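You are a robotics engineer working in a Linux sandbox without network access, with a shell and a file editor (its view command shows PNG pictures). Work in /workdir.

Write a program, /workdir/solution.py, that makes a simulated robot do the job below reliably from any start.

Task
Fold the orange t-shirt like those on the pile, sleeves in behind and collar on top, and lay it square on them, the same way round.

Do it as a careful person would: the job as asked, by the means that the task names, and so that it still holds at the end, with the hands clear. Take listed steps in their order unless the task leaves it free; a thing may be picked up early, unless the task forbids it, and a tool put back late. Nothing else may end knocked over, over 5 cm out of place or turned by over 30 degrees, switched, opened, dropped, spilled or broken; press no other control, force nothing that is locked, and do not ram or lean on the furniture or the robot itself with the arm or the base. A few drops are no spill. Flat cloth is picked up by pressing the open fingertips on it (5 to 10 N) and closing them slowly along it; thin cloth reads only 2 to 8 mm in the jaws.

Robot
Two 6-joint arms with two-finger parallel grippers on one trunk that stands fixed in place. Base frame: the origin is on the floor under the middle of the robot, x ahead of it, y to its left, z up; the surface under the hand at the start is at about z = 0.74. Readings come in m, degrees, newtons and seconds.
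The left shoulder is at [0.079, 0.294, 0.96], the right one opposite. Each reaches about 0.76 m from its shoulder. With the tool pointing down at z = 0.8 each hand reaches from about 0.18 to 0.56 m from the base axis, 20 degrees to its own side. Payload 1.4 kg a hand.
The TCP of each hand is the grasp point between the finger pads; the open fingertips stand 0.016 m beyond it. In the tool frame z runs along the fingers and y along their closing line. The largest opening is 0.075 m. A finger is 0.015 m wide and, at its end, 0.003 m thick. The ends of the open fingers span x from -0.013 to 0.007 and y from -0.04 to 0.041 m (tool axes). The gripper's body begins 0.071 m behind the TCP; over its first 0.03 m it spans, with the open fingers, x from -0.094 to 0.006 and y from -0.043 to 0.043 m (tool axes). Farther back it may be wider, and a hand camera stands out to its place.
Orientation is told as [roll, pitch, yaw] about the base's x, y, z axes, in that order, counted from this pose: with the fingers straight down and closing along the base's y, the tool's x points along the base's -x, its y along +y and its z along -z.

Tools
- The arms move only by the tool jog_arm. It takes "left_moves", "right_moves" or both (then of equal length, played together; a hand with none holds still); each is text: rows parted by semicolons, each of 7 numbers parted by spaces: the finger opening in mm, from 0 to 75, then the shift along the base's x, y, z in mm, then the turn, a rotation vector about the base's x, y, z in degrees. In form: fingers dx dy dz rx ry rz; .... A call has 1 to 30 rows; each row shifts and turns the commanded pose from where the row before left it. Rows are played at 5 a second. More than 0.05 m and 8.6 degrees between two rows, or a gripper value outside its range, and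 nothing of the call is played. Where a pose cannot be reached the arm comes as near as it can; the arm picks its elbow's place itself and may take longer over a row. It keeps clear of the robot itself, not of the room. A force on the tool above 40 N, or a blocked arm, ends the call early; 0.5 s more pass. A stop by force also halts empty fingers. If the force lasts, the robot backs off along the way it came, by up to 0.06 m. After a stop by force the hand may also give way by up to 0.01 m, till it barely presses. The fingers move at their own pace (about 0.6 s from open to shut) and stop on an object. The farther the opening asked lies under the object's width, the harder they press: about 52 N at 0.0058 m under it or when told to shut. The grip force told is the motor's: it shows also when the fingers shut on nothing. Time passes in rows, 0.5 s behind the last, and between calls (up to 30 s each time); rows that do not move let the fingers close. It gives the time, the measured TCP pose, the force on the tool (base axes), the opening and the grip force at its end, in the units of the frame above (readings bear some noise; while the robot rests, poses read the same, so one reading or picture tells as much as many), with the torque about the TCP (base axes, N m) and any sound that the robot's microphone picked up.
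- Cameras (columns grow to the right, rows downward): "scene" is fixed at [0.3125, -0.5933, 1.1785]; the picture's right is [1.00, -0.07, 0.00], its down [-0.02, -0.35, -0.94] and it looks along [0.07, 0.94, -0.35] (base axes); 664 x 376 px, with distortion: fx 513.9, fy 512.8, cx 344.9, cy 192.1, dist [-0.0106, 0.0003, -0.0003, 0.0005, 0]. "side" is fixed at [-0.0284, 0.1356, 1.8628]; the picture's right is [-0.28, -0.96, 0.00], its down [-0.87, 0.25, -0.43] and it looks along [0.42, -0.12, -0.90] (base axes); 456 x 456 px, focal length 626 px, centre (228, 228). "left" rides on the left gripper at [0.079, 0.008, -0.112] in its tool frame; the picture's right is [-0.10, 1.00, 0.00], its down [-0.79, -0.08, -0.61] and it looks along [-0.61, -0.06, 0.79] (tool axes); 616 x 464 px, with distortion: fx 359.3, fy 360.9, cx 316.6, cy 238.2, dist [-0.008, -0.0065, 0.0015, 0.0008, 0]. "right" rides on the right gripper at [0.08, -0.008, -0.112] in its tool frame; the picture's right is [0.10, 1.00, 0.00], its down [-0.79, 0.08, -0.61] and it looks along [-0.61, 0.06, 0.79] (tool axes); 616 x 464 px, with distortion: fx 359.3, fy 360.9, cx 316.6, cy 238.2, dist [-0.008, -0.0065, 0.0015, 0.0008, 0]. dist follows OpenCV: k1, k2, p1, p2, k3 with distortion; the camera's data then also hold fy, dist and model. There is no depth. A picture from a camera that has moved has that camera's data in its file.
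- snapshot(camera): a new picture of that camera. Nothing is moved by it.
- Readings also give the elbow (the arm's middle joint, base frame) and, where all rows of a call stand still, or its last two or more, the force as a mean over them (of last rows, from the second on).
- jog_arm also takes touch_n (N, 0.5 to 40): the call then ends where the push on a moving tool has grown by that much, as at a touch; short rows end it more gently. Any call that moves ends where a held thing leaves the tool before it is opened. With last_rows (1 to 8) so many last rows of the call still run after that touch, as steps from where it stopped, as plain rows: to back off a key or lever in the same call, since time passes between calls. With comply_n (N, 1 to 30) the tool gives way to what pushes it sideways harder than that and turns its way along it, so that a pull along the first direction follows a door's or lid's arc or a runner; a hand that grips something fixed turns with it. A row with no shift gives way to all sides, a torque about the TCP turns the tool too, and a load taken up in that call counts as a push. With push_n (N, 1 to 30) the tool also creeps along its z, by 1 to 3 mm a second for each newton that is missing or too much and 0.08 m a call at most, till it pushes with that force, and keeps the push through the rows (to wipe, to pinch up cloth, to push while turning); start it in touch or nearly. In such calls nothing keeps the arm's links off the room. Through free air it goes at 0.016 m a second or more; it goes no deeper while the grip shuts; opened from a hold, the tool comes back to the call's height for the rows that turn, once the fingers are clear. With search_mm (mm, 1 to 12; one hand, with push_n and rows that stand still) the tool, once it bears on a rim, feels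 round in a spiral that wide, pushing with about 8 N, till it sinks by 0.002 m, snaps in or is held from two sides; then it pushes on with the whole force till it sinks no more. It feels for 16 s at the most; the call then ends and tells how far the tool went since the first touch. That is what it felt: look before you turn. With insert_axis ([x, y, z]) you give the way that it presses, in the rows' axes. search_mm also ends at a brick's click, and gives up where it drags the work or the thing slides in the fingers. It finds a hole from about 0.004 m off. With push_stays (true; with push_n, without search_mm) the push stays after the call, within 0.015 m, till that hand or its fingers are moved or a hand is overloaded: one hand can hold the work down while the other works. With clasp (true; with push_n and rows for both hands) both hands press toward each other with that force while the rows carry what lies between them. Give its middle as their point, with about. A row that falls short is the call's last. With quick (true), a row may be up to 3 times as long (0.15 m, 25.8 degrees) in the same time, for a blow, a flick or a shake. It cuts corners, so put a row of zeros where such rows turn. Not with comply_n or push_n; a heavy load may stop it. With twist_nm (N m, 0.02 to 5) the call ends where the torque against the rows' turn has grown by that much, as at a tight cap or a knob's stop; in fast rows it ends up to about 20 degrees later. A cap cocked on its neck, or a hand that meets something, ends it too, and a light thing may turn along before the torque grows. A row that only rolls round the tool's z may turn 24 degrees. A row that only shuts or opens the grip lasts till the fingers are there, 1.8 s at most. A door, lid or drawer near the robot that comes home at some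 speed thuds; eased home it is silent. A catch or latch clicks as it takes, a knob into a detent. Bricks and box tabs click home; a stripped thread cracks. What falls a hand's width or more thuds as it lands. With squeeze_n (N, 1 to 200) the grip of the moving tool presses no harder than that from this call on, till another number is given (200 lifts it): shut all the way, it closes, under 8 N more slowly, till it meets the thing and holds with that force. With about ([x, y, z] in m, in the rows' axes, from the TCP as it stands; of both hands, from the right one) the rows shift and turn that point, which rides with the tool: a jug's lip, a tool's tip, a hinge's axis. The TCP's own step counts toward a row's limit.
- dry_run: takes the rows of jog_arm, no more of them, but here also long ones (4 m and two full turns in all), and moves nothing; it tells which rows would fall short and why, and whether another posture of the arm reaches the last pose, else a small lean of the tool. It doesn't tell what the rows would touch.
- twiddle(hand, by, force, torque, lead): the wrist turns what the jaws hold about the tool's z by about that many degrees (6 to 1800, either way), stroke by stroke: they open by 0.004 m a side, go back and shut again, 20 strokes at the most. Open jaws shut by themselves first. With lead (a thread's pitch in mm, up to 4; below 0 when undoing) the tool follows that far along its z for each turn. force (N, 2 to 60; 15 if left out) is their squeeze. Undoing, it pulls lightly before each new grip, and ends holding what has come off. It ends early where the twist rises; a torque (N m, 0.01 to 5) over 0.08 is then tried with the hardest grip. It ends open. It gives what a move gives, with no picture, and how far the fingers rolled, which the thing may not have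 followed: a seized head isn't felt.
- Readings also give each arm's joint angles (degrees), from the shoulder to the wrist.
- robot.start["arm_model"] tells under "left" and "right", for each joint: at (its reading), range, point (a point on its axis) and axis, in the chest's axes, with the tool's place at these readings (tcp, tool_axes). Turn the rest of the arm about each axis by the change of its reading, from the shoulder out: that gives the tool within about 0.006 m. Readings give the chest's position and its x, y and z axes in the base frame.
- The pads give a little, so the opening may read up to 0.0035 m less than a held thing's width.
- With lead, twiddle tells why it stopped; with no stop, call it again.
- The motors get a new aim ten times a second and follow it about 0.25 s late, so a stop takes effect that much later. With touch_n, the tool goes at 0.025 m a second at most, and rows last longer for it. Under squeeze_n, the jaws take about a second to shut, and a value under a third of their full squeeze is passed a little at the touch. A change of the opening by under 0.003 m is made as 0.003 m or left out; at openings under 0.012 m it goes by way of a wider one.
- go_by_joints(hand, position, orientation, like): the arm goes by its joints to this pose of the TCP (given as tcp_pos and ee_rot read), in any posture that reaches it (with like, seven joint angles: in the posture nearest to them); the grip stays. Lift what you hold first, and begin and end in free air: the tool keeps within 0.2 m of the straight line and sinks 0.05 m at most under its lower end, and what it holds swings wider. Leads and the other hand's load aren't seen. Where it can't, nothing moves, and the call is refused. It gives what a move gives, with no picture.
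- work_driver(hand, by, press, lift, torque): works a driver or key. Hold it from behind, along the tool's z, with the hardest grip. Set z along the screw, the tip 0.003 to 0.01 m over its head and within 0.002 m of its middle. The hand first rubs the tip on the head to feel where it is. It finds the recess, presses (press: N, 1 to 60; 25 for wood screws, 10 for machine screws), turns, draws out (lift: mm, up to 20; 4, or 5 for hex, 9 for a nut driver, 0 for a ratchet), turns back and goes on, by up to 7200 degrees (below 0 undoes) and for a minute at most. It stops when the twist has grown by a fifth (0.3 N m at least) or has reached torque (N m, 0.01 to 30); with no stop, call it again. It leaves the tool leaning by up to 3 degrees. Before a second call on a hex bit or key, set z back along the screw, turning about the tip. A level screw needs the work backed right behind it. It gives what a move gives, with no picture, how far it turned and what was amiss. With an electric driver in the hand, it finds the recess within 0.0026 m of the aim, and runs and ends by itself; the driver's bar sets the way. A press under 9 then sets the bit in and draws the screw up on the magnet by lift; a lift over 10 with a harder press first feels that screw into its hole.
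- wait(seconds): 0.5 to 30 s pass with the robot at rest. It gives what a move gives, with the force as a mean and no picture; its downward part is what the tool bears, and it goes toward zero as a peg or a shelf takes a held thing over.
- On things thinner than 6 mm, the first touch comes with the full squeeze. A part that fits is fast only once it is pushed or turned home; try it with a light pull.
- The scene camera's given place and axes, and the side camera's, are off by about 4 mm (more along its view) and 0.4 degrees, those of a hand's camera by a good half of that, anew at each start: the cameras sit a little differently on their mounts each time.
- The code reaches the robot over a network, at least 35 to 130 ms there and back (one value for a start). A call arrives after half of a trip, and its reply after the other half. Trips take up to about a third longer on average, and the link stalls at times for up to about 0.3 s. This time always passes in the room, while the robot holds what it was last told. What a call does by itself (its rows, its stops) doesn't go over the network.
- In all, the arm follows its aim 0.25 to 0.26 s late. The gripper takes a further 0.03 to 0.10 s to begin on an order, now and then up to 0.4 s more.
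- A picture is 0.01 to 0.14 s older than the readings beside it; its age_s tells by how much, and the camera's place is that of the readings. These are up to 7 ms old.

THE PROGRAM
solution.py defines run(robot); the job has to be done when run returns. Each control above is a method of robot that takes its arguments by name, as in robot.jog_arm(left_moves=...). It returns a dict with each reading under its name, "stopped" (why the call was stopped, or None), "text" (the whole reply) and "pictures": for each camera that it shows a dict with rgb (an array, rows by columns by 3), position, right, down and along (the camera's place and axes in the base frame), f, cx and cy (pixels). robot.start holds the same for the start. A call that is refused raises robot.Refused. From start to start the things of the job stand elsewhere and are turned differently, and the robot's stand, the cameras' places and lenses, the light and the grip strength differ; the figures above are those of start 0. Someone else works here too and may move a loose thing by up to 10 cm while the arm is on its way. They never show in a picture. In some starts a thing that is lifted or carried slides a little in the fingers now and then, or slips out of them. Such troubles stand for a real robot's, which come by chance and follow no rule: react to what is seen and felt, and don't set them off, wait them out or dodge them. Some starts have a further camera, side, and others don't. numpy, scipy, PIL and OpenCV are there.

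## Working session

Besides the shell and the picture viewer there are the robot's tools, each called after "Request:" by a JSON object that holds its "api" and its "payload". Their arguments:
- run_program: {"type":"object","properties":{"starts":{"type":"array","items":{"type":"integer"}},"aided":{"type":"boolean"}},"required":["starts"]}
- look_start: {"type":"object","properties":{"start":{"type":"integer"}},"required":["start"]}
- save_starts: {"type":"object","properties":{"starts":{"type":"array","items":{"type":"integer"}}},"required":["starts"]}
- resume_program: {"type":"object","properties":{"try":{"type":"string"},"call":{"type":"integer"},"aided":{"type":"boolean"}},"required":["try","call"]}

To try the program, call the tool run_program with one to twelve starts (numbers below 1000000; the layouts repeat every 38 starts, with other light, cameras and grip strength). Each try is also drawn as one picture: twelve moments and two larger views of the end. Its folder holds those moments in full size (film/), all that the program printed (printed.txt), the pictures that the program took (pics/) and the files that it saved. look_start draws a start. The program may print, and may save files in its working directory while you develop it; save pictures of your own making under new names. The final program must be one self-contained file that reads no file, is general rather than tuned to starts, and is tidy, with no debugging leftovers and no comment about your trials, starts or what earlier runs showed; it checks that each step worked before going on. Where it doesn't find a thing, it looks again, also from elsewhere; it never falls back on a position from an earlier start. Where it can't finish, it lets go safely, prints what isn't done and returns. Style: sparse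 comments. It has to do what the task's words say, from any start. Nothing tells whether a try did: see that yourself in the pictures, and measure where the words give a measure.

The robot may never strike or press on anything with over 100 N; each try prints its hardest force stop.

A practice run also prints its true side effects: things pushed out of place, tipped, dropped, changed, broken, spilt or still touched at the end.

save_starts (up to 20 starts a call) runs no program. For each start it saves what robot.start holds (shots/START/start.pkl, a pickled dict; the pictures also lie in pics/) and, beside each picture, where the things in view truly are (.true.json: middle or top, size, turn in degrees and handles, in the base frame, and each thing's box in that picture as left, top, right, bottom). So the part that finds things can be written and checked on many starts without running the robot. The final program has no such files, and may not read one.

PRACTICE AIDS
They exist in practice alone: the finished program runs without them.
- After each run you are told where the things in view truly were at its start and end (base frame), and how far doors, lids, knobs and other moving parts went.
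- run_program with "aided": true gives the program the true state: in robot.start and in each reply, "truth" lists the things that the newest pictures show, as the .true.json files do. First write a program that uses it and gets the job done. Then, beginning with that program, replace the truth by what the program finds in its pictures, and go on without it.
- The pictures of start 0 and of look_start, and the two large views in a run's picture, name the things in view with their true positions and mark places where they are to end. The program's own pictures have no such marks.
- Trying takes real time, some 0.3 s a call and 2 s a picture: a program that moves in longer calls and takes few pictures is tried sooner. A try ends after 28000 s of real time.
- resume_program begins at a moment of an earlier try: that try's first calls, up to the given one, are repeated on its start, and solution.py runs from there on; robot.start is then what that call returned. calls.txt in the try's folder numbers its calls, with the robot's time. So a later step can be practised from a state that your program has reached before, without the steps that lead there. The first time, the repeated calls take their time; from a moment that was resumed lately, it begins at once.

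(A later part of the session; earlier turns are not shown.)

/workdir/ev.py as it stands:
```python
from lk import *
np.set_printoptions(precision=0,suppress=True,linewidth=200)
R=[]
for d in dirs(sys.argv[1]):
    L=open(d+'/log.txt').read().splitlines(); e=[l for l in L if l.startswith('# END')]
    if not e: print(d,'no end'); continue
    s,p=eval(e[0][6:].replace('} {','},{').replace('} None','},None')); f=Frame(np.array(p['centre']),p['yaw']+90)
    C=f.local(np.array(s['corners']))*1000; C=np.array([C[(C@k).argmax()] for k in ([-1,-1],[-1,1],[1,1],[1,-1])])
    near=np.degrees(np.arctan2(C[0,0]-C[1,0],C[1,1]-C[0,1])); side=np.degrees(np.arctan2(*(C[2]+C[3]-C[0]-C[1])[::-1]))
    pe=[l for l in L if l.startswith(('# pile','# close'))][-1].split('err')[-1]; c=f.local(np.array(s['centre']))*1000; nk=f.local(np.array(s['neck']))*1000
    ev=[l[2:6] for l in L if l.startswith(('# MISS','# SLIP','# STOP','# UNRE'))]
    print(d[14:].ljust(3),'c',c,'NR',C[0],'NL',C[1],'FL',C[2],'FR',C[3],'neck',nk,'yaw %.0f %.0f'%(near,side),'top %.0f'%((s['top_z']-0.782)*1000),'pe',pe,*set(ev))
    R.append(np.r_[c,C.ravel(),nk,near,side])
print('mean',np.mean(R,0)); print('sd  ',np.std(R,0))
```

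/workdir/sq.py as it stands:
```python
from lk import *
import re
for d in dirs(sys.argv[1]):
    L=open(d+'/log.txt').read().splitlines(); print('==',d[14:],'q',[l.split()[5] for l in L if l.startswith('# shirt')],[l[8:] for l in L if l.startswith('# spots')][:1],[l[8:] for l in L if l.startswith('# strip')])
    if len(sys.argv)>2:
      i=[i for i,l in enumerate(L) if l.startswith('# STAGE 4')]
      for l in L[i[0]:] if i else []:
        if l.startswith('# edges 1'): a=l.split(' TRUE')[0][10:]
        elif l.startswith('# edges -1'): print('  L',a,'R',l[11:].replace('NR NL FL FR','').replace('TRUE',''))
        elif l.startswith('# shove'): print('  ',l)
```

```bash
cd /workdir && python3 ev.py 045; python3 sq.py 045 1 | sed "s/ pile <.*//; s/0\.\([0-9][0-9][0-9]\)/\1/g; s/'//g"
```

```text
4   c [9. 5.] NR [-98. -81.] NL [-79.  99.] FL [131.  68.] FR [  96. -112.] neck [114.  11.] yaw -6 -9 top 34 pe  [ 9.1 -7.   1.8]
16  c [-13.  -5.] NR [-102.  -90.] NL [-113.   63.] FL [96. 82.] FR [ 97. -91.] neck [87. 12.] yaw 4 2 top 35 pe  [4.4 5.7 2.3] MISS
17  c [ 4. -2.] NR [-90. -97.] NL [-93.  85.] FL [105.  90.] FR [ 105. -107.] neck [110.  -3.] yaw 1 -1 top 39 pe  [ 0.7 -4.8  0.2] MISS
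19  c [ 84. 360.] NR [-142.  275.] NL [-140.  520.] FL [198. 607.] FR [297. 288.] neck [286. 343.] yaw -0 7 top -11 pe  [ 3.8 -4.3  0.2]
21  c [-2. -4.] NR [-86. -96.] NL [-102.   74.] FL [ 73. 117.] FR [109. -99.] neck [109. -34.] yaw 5 6 top 35 pe  [ 3.  -6.7  0.6]
25  c [-5. -0.] NR [-89. -99.] NL [-106.   88.] FL [ 91. 109.] FR [103. -93.] neck [98. -6.] yaw 5 4 top 40 pe  [ 0.4 -9.1  0.8]
26  c [9. 2.] NR [-84. -87.] NL [-96.  81.] FL [ 73. 122.] FR [125. -95.] neck [123. -16.] yaw 4 5 top 37 pe  [  2.2 -11.8  -0.5]
28  c [-8.  7.] NR [-94. -95.] NL [-92. 107.] FL [ 94. 115.] FR [  93. -104.] neck [96. -9.] yaw -1 -0 top 55 pe  [ 0.2 -1.8 -0.5] SLIP
29  c [-6. -0.] NR [-88. -91.] NL [-103.   72.] FL [ 61. 124.] FR [110. -97.] neck [104. -42.] yaw 5 7 top 47 pe  [ 1.6 -7.2  0.4]
30  c [-11.   0.] NR [-107.  -80.] NL [-102.   80.] FL [102.  87.] FR [ 95. -86.] neck [95.  0.] yaw -2 0 top 37 pe  [5.3 2.8 1.2]
31  c [118. 366.] NR [-127.  323.] NL [-64. 572.] FL [282. 585.] FR [312. 253.] neck [312. 309.] yaw -14 -4 top -14 pe  [ 3.  -9.2  1. ] MISS
32  c [137. 432.] NR [ 94. 321.] NL [ 38. 566.] FL [211. 572.] FR [245. 375.] neck [ 90. 392.] yaw 13 11 top 13 pe  [ 6.6  4.3 -0.5] SLIP STOP
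mean [ 26.  97. -84.   8. -88. 201. 127. 223. 149.   3. 135.  80.   1.   2.]
sd   [ 52. 168.  56. 172.  42. 204.  65. 211.  80. 177.  74. 157.   6.   5.]
== 4 q [992, 992] [[[080 -120] [080 120]]] [<445 -009 -4.0> [431 178], <345 -010 -12.0> [227 211]]
  L [121 141] R [098 094]  c [0 30]  [[-96 -66] [-94 109] [115 104] [101 -76]]
   # shove [-000 -038 000] [-001 -002 043]
  L [105 136] R [104 104]  c [1 14]  [[-100 -74] [-89 104] [71 137] [97 -98]]
   # shove [-000 -036 000] [-003 -003 037]
  L [094 113] R [117 126]  c [6 -7]  [[-101 -86] [-78 90] [84 111] [94 -123]]
   # shove [000 020 000] [-003 -006 042]
  L [099 124] R [112 118]  c [9 4]  [[-97 -80] [-78 98] [131 68] [96 -112]]
== 16 q [987, 849] [[[310 -120] [080 040]]] [<429 019 4.0> [430 162], <440 005 1.5> [431 165], <457 006 -1.0> [419 168], <321 003 -6.0> [220 179]]
  L [090 091] R [099 091]  c [-12 -10]  [[-95 -102] [-116 55] [94 81] [99 -91]]
   # shove [-001 016 000] [-003 -001 040]
  L [091 092] R [090 090]  c [-13 -4]  [[-102 -90] [-112 62] [95 81] [96 -91]]
== 17 q [990, 757, 988] [[[310 -120] [310 120]]] [<439 001 0.0> [431 177], <322 006 5.0> [213 196]]
  L [098 125] R [106 103]  c [0 4]  [[-91 -93] [-103 88] [82 113] [100 -93]]
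   # shove [012 -025 000] [-005 -000 040]
  L [093 112] R [119 118]  c [2 -8]  [[-90 -104] [-98 77] [103 85] [104 -109]]
   # shove [-012 024 000] [-011 006 035]
  L [093 115] R [113 116]  c [4 -3]  [[-91 -97] [-93 83] [76 114] [102 -108]]
   # shove [-010 019 000] [-010 009 035]
  L [094 115] R [111 116]  c [4 -2]  [[-89 -97] [-93 84] [105 90] [104 -106]]
== 19 q [995, 997] [[[080 -120] [310 040]]] []
== 21 q [993, 839] [[[080 -040] [310 120]]] [<440 -010 0.0> [429 163], <312 -008 -6.0> [206 195]]
  L [094 117] R [097 091]  c [-3 5]  [[-81 -94] [-114 71] [70 120] [114 -75]]
   # shove [-004 -031 000] [-000 -002 042]
  L [094 116] R [099 097]  c [-2 0]  [[-84 -95] [-106 71] [71 118] [110 -91]]
   # shove [-003 -025 000] [-001 -002 042]
  L [094 114] R [101 101]  c [-2 -4]  [[-85 -96] [-102 73] [73 117] [109 -98]]
   # shove [-002 -016 000] [000 -003 041]
  L [094 114] R [101 101]  c [-2 -4]  [[-86 -95] [-102 74] [73 117] [108 -98]]
== 25 q [993, 990] [[[080 -040] [310 120]]] [<446 005 4.5> [432 177], <336 -003 5.0> [212 202]]
  L [117 126] R [102 097]  c [-4 7]  [[-84 -95] [-107 92] [91 113] [104 -77]]
   # shove [-000 -030 000] [002 -004 040]
  L [111 116] R [109 109]  c [-4 0]  [[-89 -98] [-105 88] [91 108] [102 -93]]
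== 26 q [995, 907] [[[080 -040] [310 120]]] [<445 012 6.0> [430 173], <452 -007 2.0> [419 174], <319 -012 0.0> [208 196]]
  L [109 120] R [095 092]  c [8 13]  [[-77 -85] [-104 84] [104 116] [134 -67]]
   # shove [003 -027 000] [002 -003 041]
  L [108 118] R [098 097]  c [9 7]  [[-81 -87] [-102 80] [110 102] [131 -78]]
   # shove [003 -025 000] [002 -002 040]
  L [106 118] R [101 103]  c [8 3]  [[-83 -88] [-96 80] [113 90] [129 -86]]
   # shove [002 -022 000] [001 -004 042]
  L [106 118] R [102 108]  c [9 1]  [[-84 -87] [-95 81] [73 121] [125 -94]]
== 28 q [985, 948] [[[080 -040] [310 120]]] [<450 -015 -6.0> [435 189], <459 001 -1.5> [432 182], <312 013 -6.0> [211 203]]
  L [118 128] R [090 090]  c [-8 23]  [[-89 -88] [-95 114] [94 118] [97 -75]]
   # shove [001 -030 000] [000 -001 037]
  L [114 122] R [095 093]  c [-7 17]  [[-92 -89] [-95 112] [94 117] [96 -87]]
   # shove [001 -025 000] [000 -003 037]
  L [115 120] R [098 101]  c [-7 14]  [[-93 -89] [-91 113] [94 118] [94 -96]]
   # shove [001 -023 000] [001 -003 036]
  L [113 114] R [104 109]  c [-7 7]  [[-94 -94] [-92 107] [94 114] [93 -104]]
== 29 q [983, 937] [[[080 -040] [310 120]]] [<442 005 4.5> [432 165], <321 -010 0.5> [212 194]]
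  L [106 123] R [090 094]  c [-9 14]  [[-87 -83] [-123 70] [59 129] [115 -62]]
   # shove [009 -033 000] [-003 -003 042]
  L [107 121] R [094 094]  c [-7 10]  [[-82 -89] [-118 71] [60 128] [115 -74]]
   # shove [008 -031 000] [-004 -002 035]
  L [106 120] R [096 094]  c [-7 8]  [[-83 -90] [-114 70] [60 125] [114 -78]]
   # shove [008 -030 000] [-002 -002 040]
  L [106 119] R [102 103]  c [-6 1]  [[-86 -91] [-104 72] [60 125] [111 -91]]
   # shove [006 -022 000] [-003 -003 036]
  L [106 117] R [102 106]  c [-6 0]  [[-87 -91] [-102 72] [61 124] [109 -96]]
== 30 q [985, 988] [[[310 -120] [080 040]]] [<443 003 2.0> [432 179], <329 001 0.0> [206 186]]
  L [087 088] R [120 112]  c [-18 -19]  [[-110 -102] [-113 56] [91 73] [84 -109]]
   # shove [-013 029 000] [-014 001 043]
  L [089 096] R [094 094]  c [-10 0]  [[-106 -80] [-102 79] [102 86] [95 -86]]
== 31 q [988, 893] [[[080 -120] [310 040]]] []
== 32 q [995, 912] [[[080 -040] [310 120]]] [<443 -016 -5.5> [430 184], <451 -004 -2.0> [431 181], <412 -023 -10.0> [387 186], <423 005 2.0> [371 185], <294 017 17.0> [180 205]]
```

```bash
cd /workdir && ls && wc -l src/* && cat src/a_geom.py src/b_vis.py
```

```text
base.py
build.py
dev.py
ed.py
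endv.py
ev.py
fem.py
keys.py
last.py
lib1.py
lk.py
mk.sh
mock.py
mock2.py
old
pics
runs
sheet.py
sheets.py
shots
solution.py
sq.py
src
src_039
start0
t1.py
t2.py
t3.py
t4.py
t5.py
t6.py
t7.py
t8.py
tmp
top.py
u1.py
u2.py
u3.py
u4.py
u5.py
u6.py
u7.py
vis0.py
vis1.py
vis2.py
vis3.py
vis4.py
vis5.py
vis6.py
vis7.py
x.py
x1.py
x2.py
x3.py
  130 src/a_geom.py
  183 src/b_vis.py
  180 src/c_arm.py
  148 src/d_moves.py
  310 src/e_job.py
  951 total
"""Fold the t-shirt like those on the pile and lay it on them.

The shirt lies back up. Its sides are folded in, its shoulders are brought over to the hem,
and the packet is turned round on the table and towed onto the pile by one corner.
Lengths are in m and angles in degrees; u runs from hem to collar and v to the left of it.
"""
import re
from collections import namedtuple
from itertools import product

import cv2
import numpy as np
from scipy.optimize import least_squares
from scipy.spatial.transform import Rotation

TABLE = 0.74
UP = np.array([0.0, 0.0, 1.0])
FINGERS_DOWN = np.diag([-1.0, 1.0, -1.0])
FINGERTIPS = np.array([-0.003, 0.0, 0.016])
CAMERA = np.array([0.082, 0.0, -0.128])

Pose = namedtuple('Pose', 'tip axes opening')
Shape = namedtuple('Shape', 'outline heights')
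Grip = namedtuple('Grip', 'depth gap tilt thickness')


class Trouble(Exception):
    """A step that could not be done."""


def mirrored(half):
    half = np.array(half)
    return np.vstack([half, half[-2::-1] * [1, -1]])


SHIRT = Shape(mirrored([(0, 0), (0, 0.1665), (0.265, 0.168), (0.25, 0.203), (0.34, 0.26), (0.38, 0.195),
                        (0.405, 0.142), (0.44, 0.067), (0.453, 0.053), (0.44, 0.03), (0.435, 0)]), [0.003])
PILE = Shape(mirrored([(-0.113, 0), (-0.111, 0.074), (-0.098, 0.087), (0.074, 0.091), (0.088, 0.081),
                       (0.106, 0.05), (0.093, 0.03), (0.09, 0)]), [0.01, 0.032])
PILE_TOP = 0.042
ENDS = np.array([-0.06, 0.05])
HALF_WIDTH = 0.0875
TRAIL = 0.18
TOW_HEIGHT = 0.14
LEAD = np.array([-0.085, -0.084])
EDGE_GRIP = Grip(0.022, 0.006, 5, 0.005)
SHOULDER_GRIP = Grip(0.026, 0.006, 5, 0.018)
PACKET_GRIP = Grip(0.028, 0.008, 15, 0.022)


def unit(vector):
    return vector / np.linalg.norm(vector)


def turn(axis, angle):
    return Rotation.from_rotvec(unit(axis) * angle, degrees=True).as_matrix()


def toward(heading):
    return turn(UP, heading)[:, 0]


def heading_of(vector):
    return np.degrees(np.arctan2(vector[1], vector[0]))


def wrapped(angle, period=360):
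    return (angle + period / 2) % period - period / 2


def flat(vector):
    return vector * [1, 1, 0]


def raised(point, height):
    return np.r_[point[:2], TABLE + height]


def upright(yaw):
    return turn(UP, yaw) @ FINGERS_DOWN


def pointed(axes, direction, angle):
    """The tool's axes with the fingertips swung toward a level direction."""
    return turn(np.cross(direction, UP), angle) @ axes


def blend(first, second, share):
    step = Rotation.from_matrix(second @ first.T).as_rotvec()
    return Rotation.from_rotvec(step * share).as_matrix() @ first


def shares(count):
    return np.arange(1, count + 1) / count


def bow(share):
    """Height profile, from 0 over 1 to 0, along which cloth is carried over its fold."""
    return (1.03 - np.hypot(2 * share - 1, 0.25)) / 0.78


def outside(points, outline):
    """Signed distance of points from a polyline that has the inside on its right."""
    start, run = outline[:-1], np.diff(outline, axis=0)
    offset = points[:, None] - start
    offset -= np.clip((offset * run).sum(2) / (run * run).sum(1), 0, 1)[..., None] * run
    distance = np.linalg.norm(offset, axis=2)
    left = run[:, 0] * offset[..., 1] - run[:, 1] * offset[..., 0]
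    nearest = (distance - 1e-4 * np.abs(left) / np.linalg.norm(run, axis=1)).argmin(1)
    rows = np.arange(len(points))
    return distance[rows, nearest] * np.sign(left[rows, nearest])


class Frame:
    """A place and a direction on the table."""

    def __init__(self, origin, yaw):
        self.origin, self.yaw = raised(origin, 0), yaw
        self.u, self.v = toward(yaw), toward(yaw + 90)

    def at(self, u, v, height=0.0):
        return self.origin + np.multiply.outer(u, self.u) + np.multiply.outer(v, self.v) + height * UP

    def local(self, points):
        return (points - self.origin) @ np.c_[self.u, self.v]

    def gap(self, other):
        return np.linalg.norm(self.origin - other.origin), abs(wrapped(self.yaw - other.yaw))


class View:
    """A picture, sorted into orange cloth, bare ground and dark parts that may hide cloth."""

    def __init__(self, picture, arm=None):
        self.arm, self.rgb = arm, picture['rgb']
        self.place = np.array(picture['position'])
        self.axes = np.array([picture['right'], picture['down'], picture['along']])
        self.lens = np.array([[picture['f'], 0, picture['cx']], [0, picture.get('fy', picture['f']), picture['cy']],
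                              [0, 0, 1]], float)
        self.distortion = np.array(picture.get('dist', np.zeros(5)), float)
        self.pivot, self.hinges = (arm.tip, arm.hinges()) if arm else (self.place, np.eye(3))

        red, green, blue = cv2.split(cv2.GaussianBlur(self.rgb, (0, 0), 0.8).astype(float))
        orange = (red - blue > 0.4 * (red + 10)) & (red > 1.25 * green) & (red > 45)
        self.cloth = cv2.morphologyEx(orange.astype(np.uint8), cv2.MORPH_OPEN, np.ones((3, 3)))
        dark = (red < 0.45 * np.percentile(red, 80)) & ~orange
        dark = cv2.dilate(cv2.morphologyEx(dark.astype(np.uint8), cv2.MORPH_OPEN, np.ones((5, 5))), np.ones((11, 11)))
        dark[:3] = dark[-3:] = dark[:, :3] = dark[:, -3:] = 1
        self.label = np.where(self.cloth, 1, np.where(dark, 0, -1)).astype(np.float32)
        contours = cv2.findContours(self.cloth, cv2.RETR_EXTERNAL, cv2.CHAIN_APPROX_NONE)[0]
        rim = np.vstack([np.zeros((1, 2), int)] + [contour[::5, 0] for contour in contours if len(contour) > 60])
        self.rim = self.rays(rim[dark[rim[:, 1], rim[:, 0]] == 0])

    def rays(self, pixels):
        if not len(pixels):
            return np.zeros((0, 3))
        plane = cv2.undistortPoints(pixels.astype(float)[:, None], self.lens, self.distortion)[:, 0]
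        return np.c_[plane, np.ones(len(plane))]

    def camera(self, skew=None):
        """Place and axes of the camera, with the arm's skew taken as a turn about its fingertips."""
        if skew is None:
            skew = self.arm.skew if self.arm else np.zeros(3)
        swing = Rotation.from_rotvec(skew @ self.hinges, degrees=True).as_matrix()
        return self.pivot + swing @ (self.place - self.pivot), self.axes @ swing.T

    def ground(self, rays, height, skew=None, shift=0):
        place, axes = self.camera(skew)
        place, rays = place + shift, rays @ axes
        return place + rays * ((TABLE + height - place[2]) / np.minimum(rays[:, 2], -0.01))[:, None]

    def sample(self, image, points):
        """The image's values where the points of a grid appear, 0 outside the picture."""
        place, axes = self.camera()
        x, y, depth = np.moveaxis((points - place) @ axes.T, -1, 0)
        x, y = x / np.maximum(depth, 1e-3), y / np.maximum(depth, 1e-3)
        k1, k2, p1, p2, k3 = self.distortion
        r2 = np.minimum(x * x + y * y, 2)
        radial = 1 + r2 * (k1 + r2 * (k2 + r2 * k3))
        column = self.lens[0, 0] * (x * radial + 2 * p1 * x * y + p2 * (r2 + 2 * x * x)) + self.lens[0, 2]
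        row = self.lens[1, 1] * (y * radial + 2 * p2 * x * y + p1 * (r2 + 2 * y * y)) + self.lens[1, 2]
        column[(depth < 0.02) | (r2 >= 2)] = -9
        return cv2.remap(image, column.astype(np.float32), row.astype(np.float32), cv2.INTER_LINEAR)

    def corner(self, guess, direction, thickness, pile):
        """The shirt's outermost point in a direction, near a guess; None where no such point shows."""
        radius, grid = 0.05, np.arange(-0.05, 0.05, 0.001)
        points = Frame(guess, 0).at(*np.meshgrid(grid, grid), thickness / 2)
        cloth = points[(self.sample(self.label, points) > 0.5) & (np.hypot(*np.meshgrid(grid, grid)) < radius)]
        cloth = cloth[outside(pile.local(cloth), PILE.outline) > 0.012]
        if len(cloth) < 150:
            return None
        found = outermost(cloth, direction)
        if (found - guess) @ direction > radius - 0.015:
            return None
        # The corner's height is unknown, so the guess decides where on the line of sight it lies.
        sight = found - self.camera()[0]
        sight = flat(sight) / sight[2]
        return raised(found + sight * np.clip((guess - found) @ sight / (sight @ sight), -thickness / 2, thickness / 2), 0)

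    def side_edge(self, frame, u, side):
        """How far out to one side of a frame the cloth reaches at the height of the pile."""
        us, vs = np.meshgrid(u + np.arange(-0.03, 0.031, 0.004), np.arange(0, 0.2, 0.001))
        cloth = self.sample(self.label, frame.at(us, side * vs, PILE_TOP)) > 0.5
        return np.percentile((cloth * vs).max(0), 60)


def search(views, shape, guess, distance, angle, avoid=None):
    """The rough frame of a shape near a guess, or None."""
    cell, size = 0.01, int((distance + 0.55) / 0.01)
    grid = np.arange(-size, size + 1) * cell
    points = Frame(guess.origin, 0).at(*np.meshgrid(grid, grid, indexing='ij'), shape.heights[-1])
    seen = np.clip(sum(view.sample(view.label, points) for view in views), -1, 1)
    if avoid is not None:
        frame, other = avoid
        seen[outside(frame.local(points.reshape(-1, 3)), other.outline).reshape(seen.shape) < 0.02] = -0.3
    best = (0.3, None)
    for yaw in guess.yaw + np.arange(-angle, angle + 1, 3):
        inside = np.zeros((111, 111), np.uint8)
        corners = Frame(np.zeros(3), yaw).at(*shape.outline.T)[:, 1::-1] / cell + 55
        cv2.fillPoly(inside, [np.round(corners).astype(np.int32)], 1)
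        weight = 2.0 * inside - cv2.dilate(inside, np.ones((7, 7)))
        score = cv2.matchTemplate(seen, weight.astype(np.float32), cv2.TM_CCORR) / np.abs(weight).sum()
        row, column = np.unravel_index(score.argmax(), score.shape)
        if score.max() > best[0]:
            best = (score.max(), Frame(points[row + 55, column + 55], yaw))
    return best[1]


def match(views, shape, guess, calibrate=False):
    """Fit a shape's outline to the cloth's rim. Gives its frame and the share of the rim near it that fits."""
    arms = list(dict.fromkeys(view.arm for view in views))
    doubt = np.r_[0.3, 0.3, 60, np.repeat([3 if calibrate else arm.doubt for arm in arms], 3),
                  [0.005, 0.005, 0.003] * len(views)]

    def unpack(x):
        x = (x * doubt).reshape(-1, 3)
        frame = Frame(guess.origin + x[0], guess.yaw + x[0, 2])
        return frame, {arm: arm.skew + x[1 + n] for n, arm in enumerate(arms)}, x[1 + len(arms):]

    def misfits(x, rims):
        frame, skews, shifts = unpack(x)
        return [np.min([outside(frame.local(view.ground(rim, height, skews[view.arm], shift)), shape.outline)
                        for height in shape.heights], axis=0) for view, rim, shift in zip(views, rims, shifts)]

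    x, rims = np.zeros(len(doubt)), [view.rim for view in views]
    for gate in (0.045, 0.02, 0.008):
        near = [rim[np.abs(misfit) < gate] for rim, misfit in zip(rims, misfits(x, rims))]
        x = least_squares(lambda x: np.r_[np.arcsinh(np.concatenate(misfits(x, near)) / (gate / 4)) * 0.6, x],
                          x, max_nfev=12).x
    frame, skews, _ = unpack(x)
    misfit = np.abs(np.concatenate(misfits(x, rims)))
    quality = (misfit < 0.004).sum() / max((misfit < 0.025).sum(), 60)
    if calibrate and quality > 0.8:
        for arm in arms:
            arm.skew, arm.doubt = skews[arm], 1.0
    return frame, quality


def silhouette(views, frame, height, pile):
    """The cloth round a frame's origin as points in u and v; each hand's picture rules on its own side."""
    cell = 0.002
    u, v = np.meshgrid(np.arange(-0.32, 0.32, cell), np.arange(-0.32, 0.32, cell), indexing='ij')
    points = frame.at(u, v, height)
    right, left = (view.sample(view.label, points) for view in views)
    own, other = np.where(points[..., 1] < frame.origin[1], [right, left], [left, right])
    cloth, ground = own > 0, (own < 0) | ((own == 0) & (other < 0))
    to_cloth, to_ground = (cv2.distanceTransform((~part).astype(np.uint8), cv2.DIST_L2, 3) for part in (cloth, ground))
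    mask = (to_cloth < np.minimum(to_ground, 0.06 / cell)).astype(np.uint8)
    rim = frame.local(pile.at(*(PILE.outline * 1.15).T))
    cv2.fillPoly(mask, [np.round((rim[:, ::-1] + 0.32) / cell).astype(np.int32)], 0)
    mask = cv2.morphologyEx(mask, cv2.MORPH_OPEN, np.ones((3, 3)))
    count, patches = cv2.connectedComponents(mask)
    central = np.bincount(patches[np.hypot(u, v) < 0.16], minlength=count + 1)[1:]
    if central.max() * cell ** 2 < 0.01:
        return None
    patch = (patches == central.argmax() + 1).astype(np.uint8)
    cv2.drawContours(patch, cv2.findContours(patch, cv2.RETR_EXTERNAL, cv2.CHAIN_APPROX_NONE)[0], -1, 1, -1)
    return frame.at(u[patch > 0], v[patch > 0])


def box(points, yaw):
    """The frame at the middle of the smallest rectangle round the points, and its length and width."""
    def limits(angle):
        return np.percentile(Frame(np.zeros(3), angle).local(points), [1.5, 98.5], axis=0)

    yaw = min(yaw + np.arange(-40, 40.1, 0.5), key=lambda angle: np.ptp(limits(angle), axis=0).prod())
    return Frame(Frame(np.zeros(3), yaw).at(*limits(yaw).mean(0)), yaw), np.ptp(limits(yaw), axis=0) / 0.97


def outermost(points, direction):
    reach = points @ direction
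    found = points[reach > reach.max() - 0.003].mean(0)
    return found + direction * (reach.max() - found @ direction)


def table_edge(views, hem):
    """The x of the table's near edge: the first long, straight drop in brightness before the hem."""
    xs, ys = np.arange(hem, 0.12, -0.002), np.arange(-0.28, 0.29, 0.01)
    steps = np.zeros(len(xs) - 6)
    for view in views:
        shade = np.log(cv2.GaussianBlur(view.rgb, (0, 0), 1).astype(np.float32) + 8)
        for slope in np.arange(-0.042, 0.043, 0.014):
            points = Frame(np.zeros(3), 0).at(xs[:, None] + slope * ys, ys + 0 * xs[:, None])
            label, level = view.sample(view.label, points), view.sample(shade, points)
            usable = (label[:-6] < -0.9) & (label[6:] < 0.1) & (level[6:].min(2) > 2)
            change = (level[1:-5] - level[5:-1]).mean(2)
            for row in np.flatnonzero(usable.sum(1) >= 15):
                steps[row] = max(steps[row], np.percentile(change[row, usable[row]], 25))
    found = np.flatnonzero(steps > 0.06)
    return max(xs[found[0] + 5], hem - 0.075) if len(found) else hem - 0.02
```

```bash
cd /workdir && cat src/c_arm.py src/d_moves.py
```

```text
class Arm:
    """An arm's readings, the pose that it was last told, and what it can reach."""

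    def __init__(self, name, side, start):
        self.name, self.side = name, side
        self.skew, self.doubt = np.zeros(3), 3.0
        model, chest = start['arm_model'][name], np.array(start['chest position'])
        points, axes, roll = model['point'] + chest, np.array(model['tool_axes']).T, np.array(model['axis'][6])
        wrist = points[6] + roll * ((points[5] - points[6]) @ roll)
        tip = model['tcp'] + chest + axes @ FINGERTIPS
        self.base = raised(points[0], 0)
        self.shoulder = np.array([np.linalg.norm(flat(points[1] - points[0])), points[1, 2]])
        self.links = np.linalg.norm([points[3] - points[1], points[4] - points[3], wrist - points[4]], axis=1)
        self.to_wrist = axes.T @ (wrist - tip)
        zero = np.r_[np.array(model['at'])[[1, 3, 4]] - self.joints(tip, axes)[0][:3], 90, 0]
        self.ranges = np.array(model['range'])[[1, 3, 4, 5, 6]] - zero[:, None]
        self.read(start)
        self.aim = Pose(self.tip, self.axes, self.width)

    def read(self, reading):
        self.axes = Rotation.from_euler('xyz', reading[f'{self.name}_ee_rot'], degrees=True).as_matrix() @ FINGERS_DOWN
        self.tip = reading[f'{self.name}_tcp_pos'] + self.axes @ FINGERTIPS
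        self.width = reading[f'{self.name}_width']

    def holds(self):
        return self.width > 0.0012

    def hinges(self):
        across = unit(np.cross(UP, self.tip - self.base))
        return np.array([across, unit(np.cross(across, self.axes[:, 2])), self.axes[:, 2]])

    def radius(self, point):
        return np.linalg.norm(flat(point - self.base), axis=-1)

    def bearing(self, point):
        return heading_of(point - self.base)

    def joints(self, tip, axes):
        """The five outer joints' angles for a pose, and how much the arm could still stretch."""
        wrist, fingers = tip + axes @ self.to_wrist, axes[:, 2]
        outward = unit(flat(wrist - self.base))
        across = np.cross(UP, outward)
        link = unit(fingers - across * (fingers @ across))
        knuckle = wrist - self.links[2] * link
        span = np.array([(knuckle - self.base) @ outward, knuckle[2]]) - self.shoulder
        upper, fore, length = *self.links[:2], np.linalg.norm(span)
        lift = np.arctan2(*span) - np.arccos(np.clip((upper**2 + length**2 - fore**2) / (2 * upper * length), -1, 1))
        elbow = np.arccos(np.clip((length**2 - upper**2 - fore**2) / (2 * upper * fore), -1, 1))
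        pitch = np.arctan2(link @ outward, link[2]) % (2 * np.pi) - lift - elbow
        level = np.cross(np.cross(link, across), fingers)
        level *= np.sign(level @ across)
        roll = np.arctan2(np.cross(level, axes[:, 1]) @ fingers, level @ axes[:, 1])
        return np.degrees([lift, elbow, pitch, np.arcsin(fingers @ across), roll]), upper + fore - length

    def reaches(self, tip, axes):
        angles, stretch = self.joints(tip, axes)
        free = np.abs(angles - self.ranges.mean(1)) < np.ptp(self.ranges, axis=1) / 2 - 4
        return stretch > 0.017 and free.all() and max(tip[2] - TABLE, 0) + axes[2] @ CAMERA > 0.028

    def pose(self, tip, axes, opening, about=None):
        """A pose within reach: leaned outward (about an axis, if that will do), and drawn nearer if need be."""
        outward = toward(self.bearing(tip))
        level = np.cross(outward, UP)
        for short in np.arange(0, 0.2, 0.004):
            for axis in ([] if about is None or short else [about * np.copysign(1, about @ level)]) + [level]:
                for angle in np.arange(0, 56, 1.5):
                    pose = Pose(tip - short * outward, turn(axis, angle) @ axes, opening)
                    if self.reaches(pose.tip, pose.axes):
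                        if short: note('SHORT', self.name, tip, short)  #dev
                        return pose
        note('UNREACHABLE', self.name, tip)  #dev
        return Pose(tip, axes, opening)

    def sink(self, point, force):
        """How far under a surface the fingertips have to be sent to press with a force."""
        return np.clip(0.02 * force * self.radius(point) ** 2, 0.006, 0.0032 * force)

    def row(self, pose):
        shift = pose.tip - self.aim.tip - (pose.axes - self.aim.axes) @ FINGERTIPS
        swing = Rotation.from_matrix(pose.axes @ self.aim.axes.T).as_rotvec(degrees=True)
        self.aim = pose
        return ' '.join(f'{value:.3f}' for value in [np.clip(pose.opening * 1000, 0, 75), *shift * 1000, *swing])


def between(first, second, share):
    return Pose(first.tip + (second.tip - first.tip) * share, blend(first.axes, second.axes, share),
                first.opening + (second.opening - first.opening) * share)


def rows_between(first, second, step):
    angle = np.degrees(Rotation.from_matrix(second.axes @ first.axes.T).magnitude())
    return max(1, int(np.ceil(max(np.linalg.norm(second.tip - first.tip) / step, angle / 8))))


class Rig:
    """Both arms and the cameras."""

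    def __init__(self, robot):
        self.robot = robot
        self.arms = self.right, self.left = Arm('right', -1, robot.start), Arm('left', 1, robot.start)
        self.fixed_cameras = [name for name in robot.start['pictures'] if name not in ('left', 'right')]

    def play(self, paths, step=0.045):
        """Lead arms through lists of poses, in step. False if the robot stopped short."""
        rows = {arm: [arm.aim] for arm in paths}
        for poses in zip(*paths.values()):
            count = max(rows_between(rows[arm][-1], pose, step) for arm, pose in zip(paths, poses))
            for arm, pose in zip(paths, poses):
                rows[arm] += [between(rows[arm][-1], pose, share) for share in shares(count)]
        for first in range(1, max(map(len, rows.values())), 30):
            reply = self.robot.jog_arm(**{f'{arm.name}_moves': '; '.join(map(arm.row, rows[arm][first:first + 30]))
                                          for arm in paths})
            for arm in self.arms:
                arm.read(reply)
            trace(self, paths, reply)  #dev
            if reply['stopped']:
                for arm in paths:
                    arm.aim = Pose(arm.tip, arm.axes, arm.aim.opening)
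                return False
            # A row that falls short ends the call, and the command stays that far short of it.
            missed = re.findall(r'(left|right) hand out of reach.*?row (\d+).*?short by ([\d.]+) m', reply['text'])
            if missed:
                row, short = first + int(missed[0][1]) - 1, {name: float(length) for name, _, length in missed}
                for arm in paths:
                    before, target = rows[arm][row - 1:row + 1]
                    share = short.get(arm.name, 0) / max(np.linalg.norm(target.tip - before.tip), 1e-3)
                    arm.aim = between(target, before, min(share, 1))
                note('AIM', missed)  #dev
                return False
        return True

    def go(self, poses, step=0.045):
        return self.play({arm: [pose, pose] for arm, pose in poses.items()}, step)

    def travel(self, poses, height=0.09):
        """Go to poses through free air, at a height at least, and never turning the wrist the long way."""
        paths = {}
        for arm, pose in poses.items():
            start, end = (p._replace(tip=raised(p.tip, max(p.tip[2] - TABLE, height))) for p in (arm.aim, pose))
            middle = between(start, end, 0.5)
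            if rows_between(start, end, 1) > 12:
                middle = middle._replace(axes=upright(arm.bearing(middle.tip)))
            start, middle, end = (arm.pose(*p) for p in (start, middle, end))
            paths[arm] = [start, middle, end, pose]
        if not (self.play(paths) or self.go(poses)):
            raise Trouble('an arm could not get where it had to go')

    def settle(self, tips, tolerance=0.002):
        """Work the fingertips to their places, in x and y, against the joints' friction."""
        for gain in (1, 0.8, 0.6, 0.5):
            errors = {arm: flat(tip - arm.tip) for arm, tip in tips.items()}
            poses = {arm: [arm.aim._replace(tip=arm.aim.tip + gain * error.clip(-0.02, 0.02))]
                     for arm, error in errors.items() if np.linalg.norm(error) > tolerance}
            if not poses or not self.play(poses, 0.012):
                break

    def look(self, arm):
        reply = self.robot.snapshot(camera=arm.name)
        keep(arm, reply)  #dev
        return View(reply['pictures'][arm.name], arm)

    def look_round(self):
        return [View(self.robot.snapshot(camera=name)['pictures'][name]) for name in self.fixed_cameras]

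    def park(self, *arms):
        self.travel({arm: arm.pose(np.array([0.32, arm.side * 0.36, TABLE + 0.19]), upright(-arm.side * 30), 0)
                     for arm in arms})

    def survey(self, middle):
        """Both hands' views of the table round a point, from its left and its right."""
        self.travel({arm: arm.pose(raised(middle, 0.19) + arm.side * np.array([0.05, 0.22, 0]), upright(-arm.side * 82), 0)
                     for arm in self.arms})
        return [self.look(arm) for arm in self.arms]

    def overlook(self, point, heading, height):
        """The right hand's view from above a point."""
        self.travel({self.right: self.right.pose(raised(point, height), upright(heading), 0.075)}, 0.12)
        return self.look(self.right)


def across(arm, point, out):
    """Upright tool axes that close along a direction, with the wrist turned least."""
    bearing = arm.bearing(point)
    return upright(bearing + wrapped(heading_of(out) + 90 - bearing, 180))


def pinch(rig, arm, edge, out, grip, pile, axes=None, inset=np.zeros(3)):
    """Pinch up the cloth at a corner: one finger lands beside it and stays, the other draws the cloth to it.

    Gives the point held, or None if the corner isn't there or can't be got hold of.
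    A corner that lies on the pile has no outline to look for.
    """
    axes = across(arm, edge, out) if axes is None else axes
    sought = unit(out - unit(inset)) if inset.any() else out
    level = edge[2] - TABLE
    for tilt, deeper in ((0, 0), (-4, 0.003), (3, 0.006)):
        span = grip.depth + deeper + grip.gap
        to_middle = inset + out * (grip.gap - span / 2)
        sink, spare = arm.sink(edge + to_middle, 7), 0.006 * toward(arm.bearing(edge))

        def hover():
            low = arm.pose(edge + to_middle + spare - sink * UP, pointed(axes, -out, grip.tilt + tilt), 0, out)
            tip, leaned, _ = arm.pose(raised(low.tip, level + 0.05), low.axes, 0, out)
            return Pose(tip - spare, leaned, span / np.linalg.norm(flat(leaned[:, 1])))

        rig.travel({arm: hover()}, level + 0.05)
        if level < 0.01:
            seen = rig.look(arm).corner(edge, sought, grip.thickness, pile)
            note('corner', arm.name, edge, seen)  #dev
            if seen is None:
                return None
            edge = seen
        middle, leaned, opening = hover()
        rise = abs(leaned[2, 1]) * opening / 2
        rig.go({arm: Pose(raised(middle, level + grip.thickness + 0.007 + rise), leaned, opening)}, 0.02)
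        rig.settle({arm: middle})
        pressed = raised(arm.aim.tip, level - sink)
        rig.go({arm: Pose(pressed + UP * rise, leaned, opening)}, 0.005)
        peek(rig, arm)  #dev
        closing = np.r_[np.arange(opening - 0.004, 0.011, -0.004) / opening, 0, 0, 0, 0]
        rig.play({arm: [Pose(pressed - out * span / 2 * (1 - share) + UP * rise * share, leaned, opening * share)
                        for share in closing]})
        if arm.holds():
            held = raised(middle - out * span / 2, level)
            rig.play({arm: [Pose(held, leaned, 0)]})
            return held
        note('MISS')  #dev
        rig.play({arm: [arm.aim._replace(opening=opening), Pose(raised(pressed, level + 0.02), leaned, opening)]})
    return None


def let_go(rig, *arms):
    rig.play({arm: [arm.aim._replace(opening=0.024)] * 3 for arm in arms})
    rig.go({arm: arm.pose(arm.aim.tip + UP * 0.06, arm.aim.axes, 0.024) for arm in arms}, 0.02)


def ease_off(rig, *arms):
    """Take the load off pressing hands, so that they drag nothing along, and lift them."""
    rig.play({arm: [arm.aim._replace(tip=arm.tip), arm.pose(arm.tip + UP * 0.06, arm.aim.axes, arm.aim.opening)]
              for arm in arms}, 0.02)


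def progress(arm, path):
    return np.argmin([np.linalg.norm(pose.tip - arm.tip) for pose in path])


def carry(rig, paths):
    """Carry pinched cloth. If that fails, a hand that still holds it lays it back, and False is given."""
    rig.play({arm: path + path[-1:] for arm, path in paths.items()})
    if all(arm.holds() and np.linalg.norm(path[-1].tip - arm.tip) < 0.04 for arm, path in paths.items()):
        return True
    note('SLIP')  #dev
    for arm, path in paths.items():
        if arm.holds():
            rig.play({arm: path[progress(arm, path)::-1]})
    let_go(rig, *paths)
    return False


def arc(start, end, rise, count):
    """Points that take cloth over its fold, from the table to a height over their end."""
    apex = 0.38 * np.linalg.norm(end - start)
    return [(share, start + (end - start) * share + UP * (apex * bow(share) + rise * share)) for share in shares(count)]


def press_spots(rig, shirt, goal):
    """Where the hands can slide the shirt from with the least cloth ahead of them or beside them to wrinkle."""
    cloth = np.array(list(product(np.arange(0.01, 0.45, 0.02), np.arange(-0.25, 0.26, 0.02))))
    cloth = cloth[outside(cloth, SHIRT.outline) < 0]
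    motion = shirt.local(goal.at(*cloth.T)) - cloth

    def cost(pair):
        first, run = pair[0], pair[1] - pair[0]
        offset = cloth - first - np.outer(np.clip((cloth - first) @ run / (run @ run), 0, 1), run)
        ahead, beside = (offset * motion).sum(1), (offset * motion[:, ::-1]) @ [1, -1]
        places = [(arm, frame.at(*spot)) for arm, spot in zip(rig.arms, pair) for frame in (shirt, goal)]
        strain = sum(max(0, arm.radius(place) - 0.57, (abs(arm.bearing(place)) - 51) / 100) for arm, place in places)
        return (np.maximum(ahead, 0) + 0.5 * abs(beside)).mean() + 0.1 * strain

    spots = np.array(list(product((0.08, 0.31), (0.04, 0.12))))
    pairs = [(right, left) for right in spots * [1, -1] for left in spots
             if left[1] - right[1] > 0.1 and np.linalg.norm(left - right) > 0.2]
    return dict(zip(rig.arms, min(pairs, key=cost)))


def drag(rig, shirt, goal):
    """Slide the flat shirt under both hands' open fingers, unless it has been moved meanwhile."""
    spots = press_spots(rig, shirt, goal)
    note('spots', list(spots.values()))  #dev

    def pose(arm, share, height=None):
        spin = (goal.yaw - shirt.yaw) * share
        frame = Frame(shirt.at(0.2, 0) * (1 - share) + goal.at(0.2, 0) * share, shirt.yaw + spin)
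        tip = frame.at(*((spots[arm] - [0.2, 0]) * (1 + 0.03 * share)))
        axes = upright(np.clip(arm.bearing(shirt.at(*spots[arm])), -25, 25) + spin)
        return arm.pose(raised(tip, -arm.sink(tip, 7) if height is None else height), axes, 0.07, axes[:, 1])

    rig.travel({arm: pose(arm, 0, 0.06) for arm in rig.arms})
    seen, quality = match([rig.look(arm) for arm in rig.arms], SHIRT, shirt)
    note('hover', quality, seen.gap(shirt))  #dev
    if quality < 0.6 or seen.gap(shirt)[0] > 0.03:
        return
    rig.go({arm: pose(arm, 0, 0.018) for arm in rig.arms}, 0.03)
    rig.play({arm: [pose(arm, 0)] for arm in rig.arms}, 0.005)
    ends = {arm: arm.tip + pose(arm, 1).tip - arm.aim.tip for arm in rig.arms}
    if rig.play({arm: [pose(arm, share) for share in (*shares(4), 1)] for arm in rig.arms}, 0.012):
        rig.settle(ends, 0.006)
    ease_off(rig, *rig.arms)


def shove(rig, arm, start, goal, force, spin=0):
    """Slide folded cloth under one hand's open fingers, and spin it on the way."""
    def pose(share, height):
        axes = upright(arm.bearing(goal) + spin * (share - 0.5))
        return arm.pose(start + (goal - start) * share + UP * height, axes, 0.075, axes[:, 1])

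    count = int(max(np.linalg.norm(goal - start) / 0.012, abs(spin) / 5)) + 1
    sink = arm.sink((start + goal) / 2, force)
    rig.travel({arm: pose(0, 0.08)})
    rig.go({arm: pose(0, 0.03)}, 0.03)
    end = arm.tip + goal - start
    rig.play({arm: [pose(0, -sink)]}, 0.005)
    if rig.play({arm: [pose(share, -sink) for share in (*shares(count), 1)]}):
        rig.settle({arm: end}, 0.005)
    note('shove', goal - start, end - arm.tip)  #dev
    ease_off(rig, arm)
```

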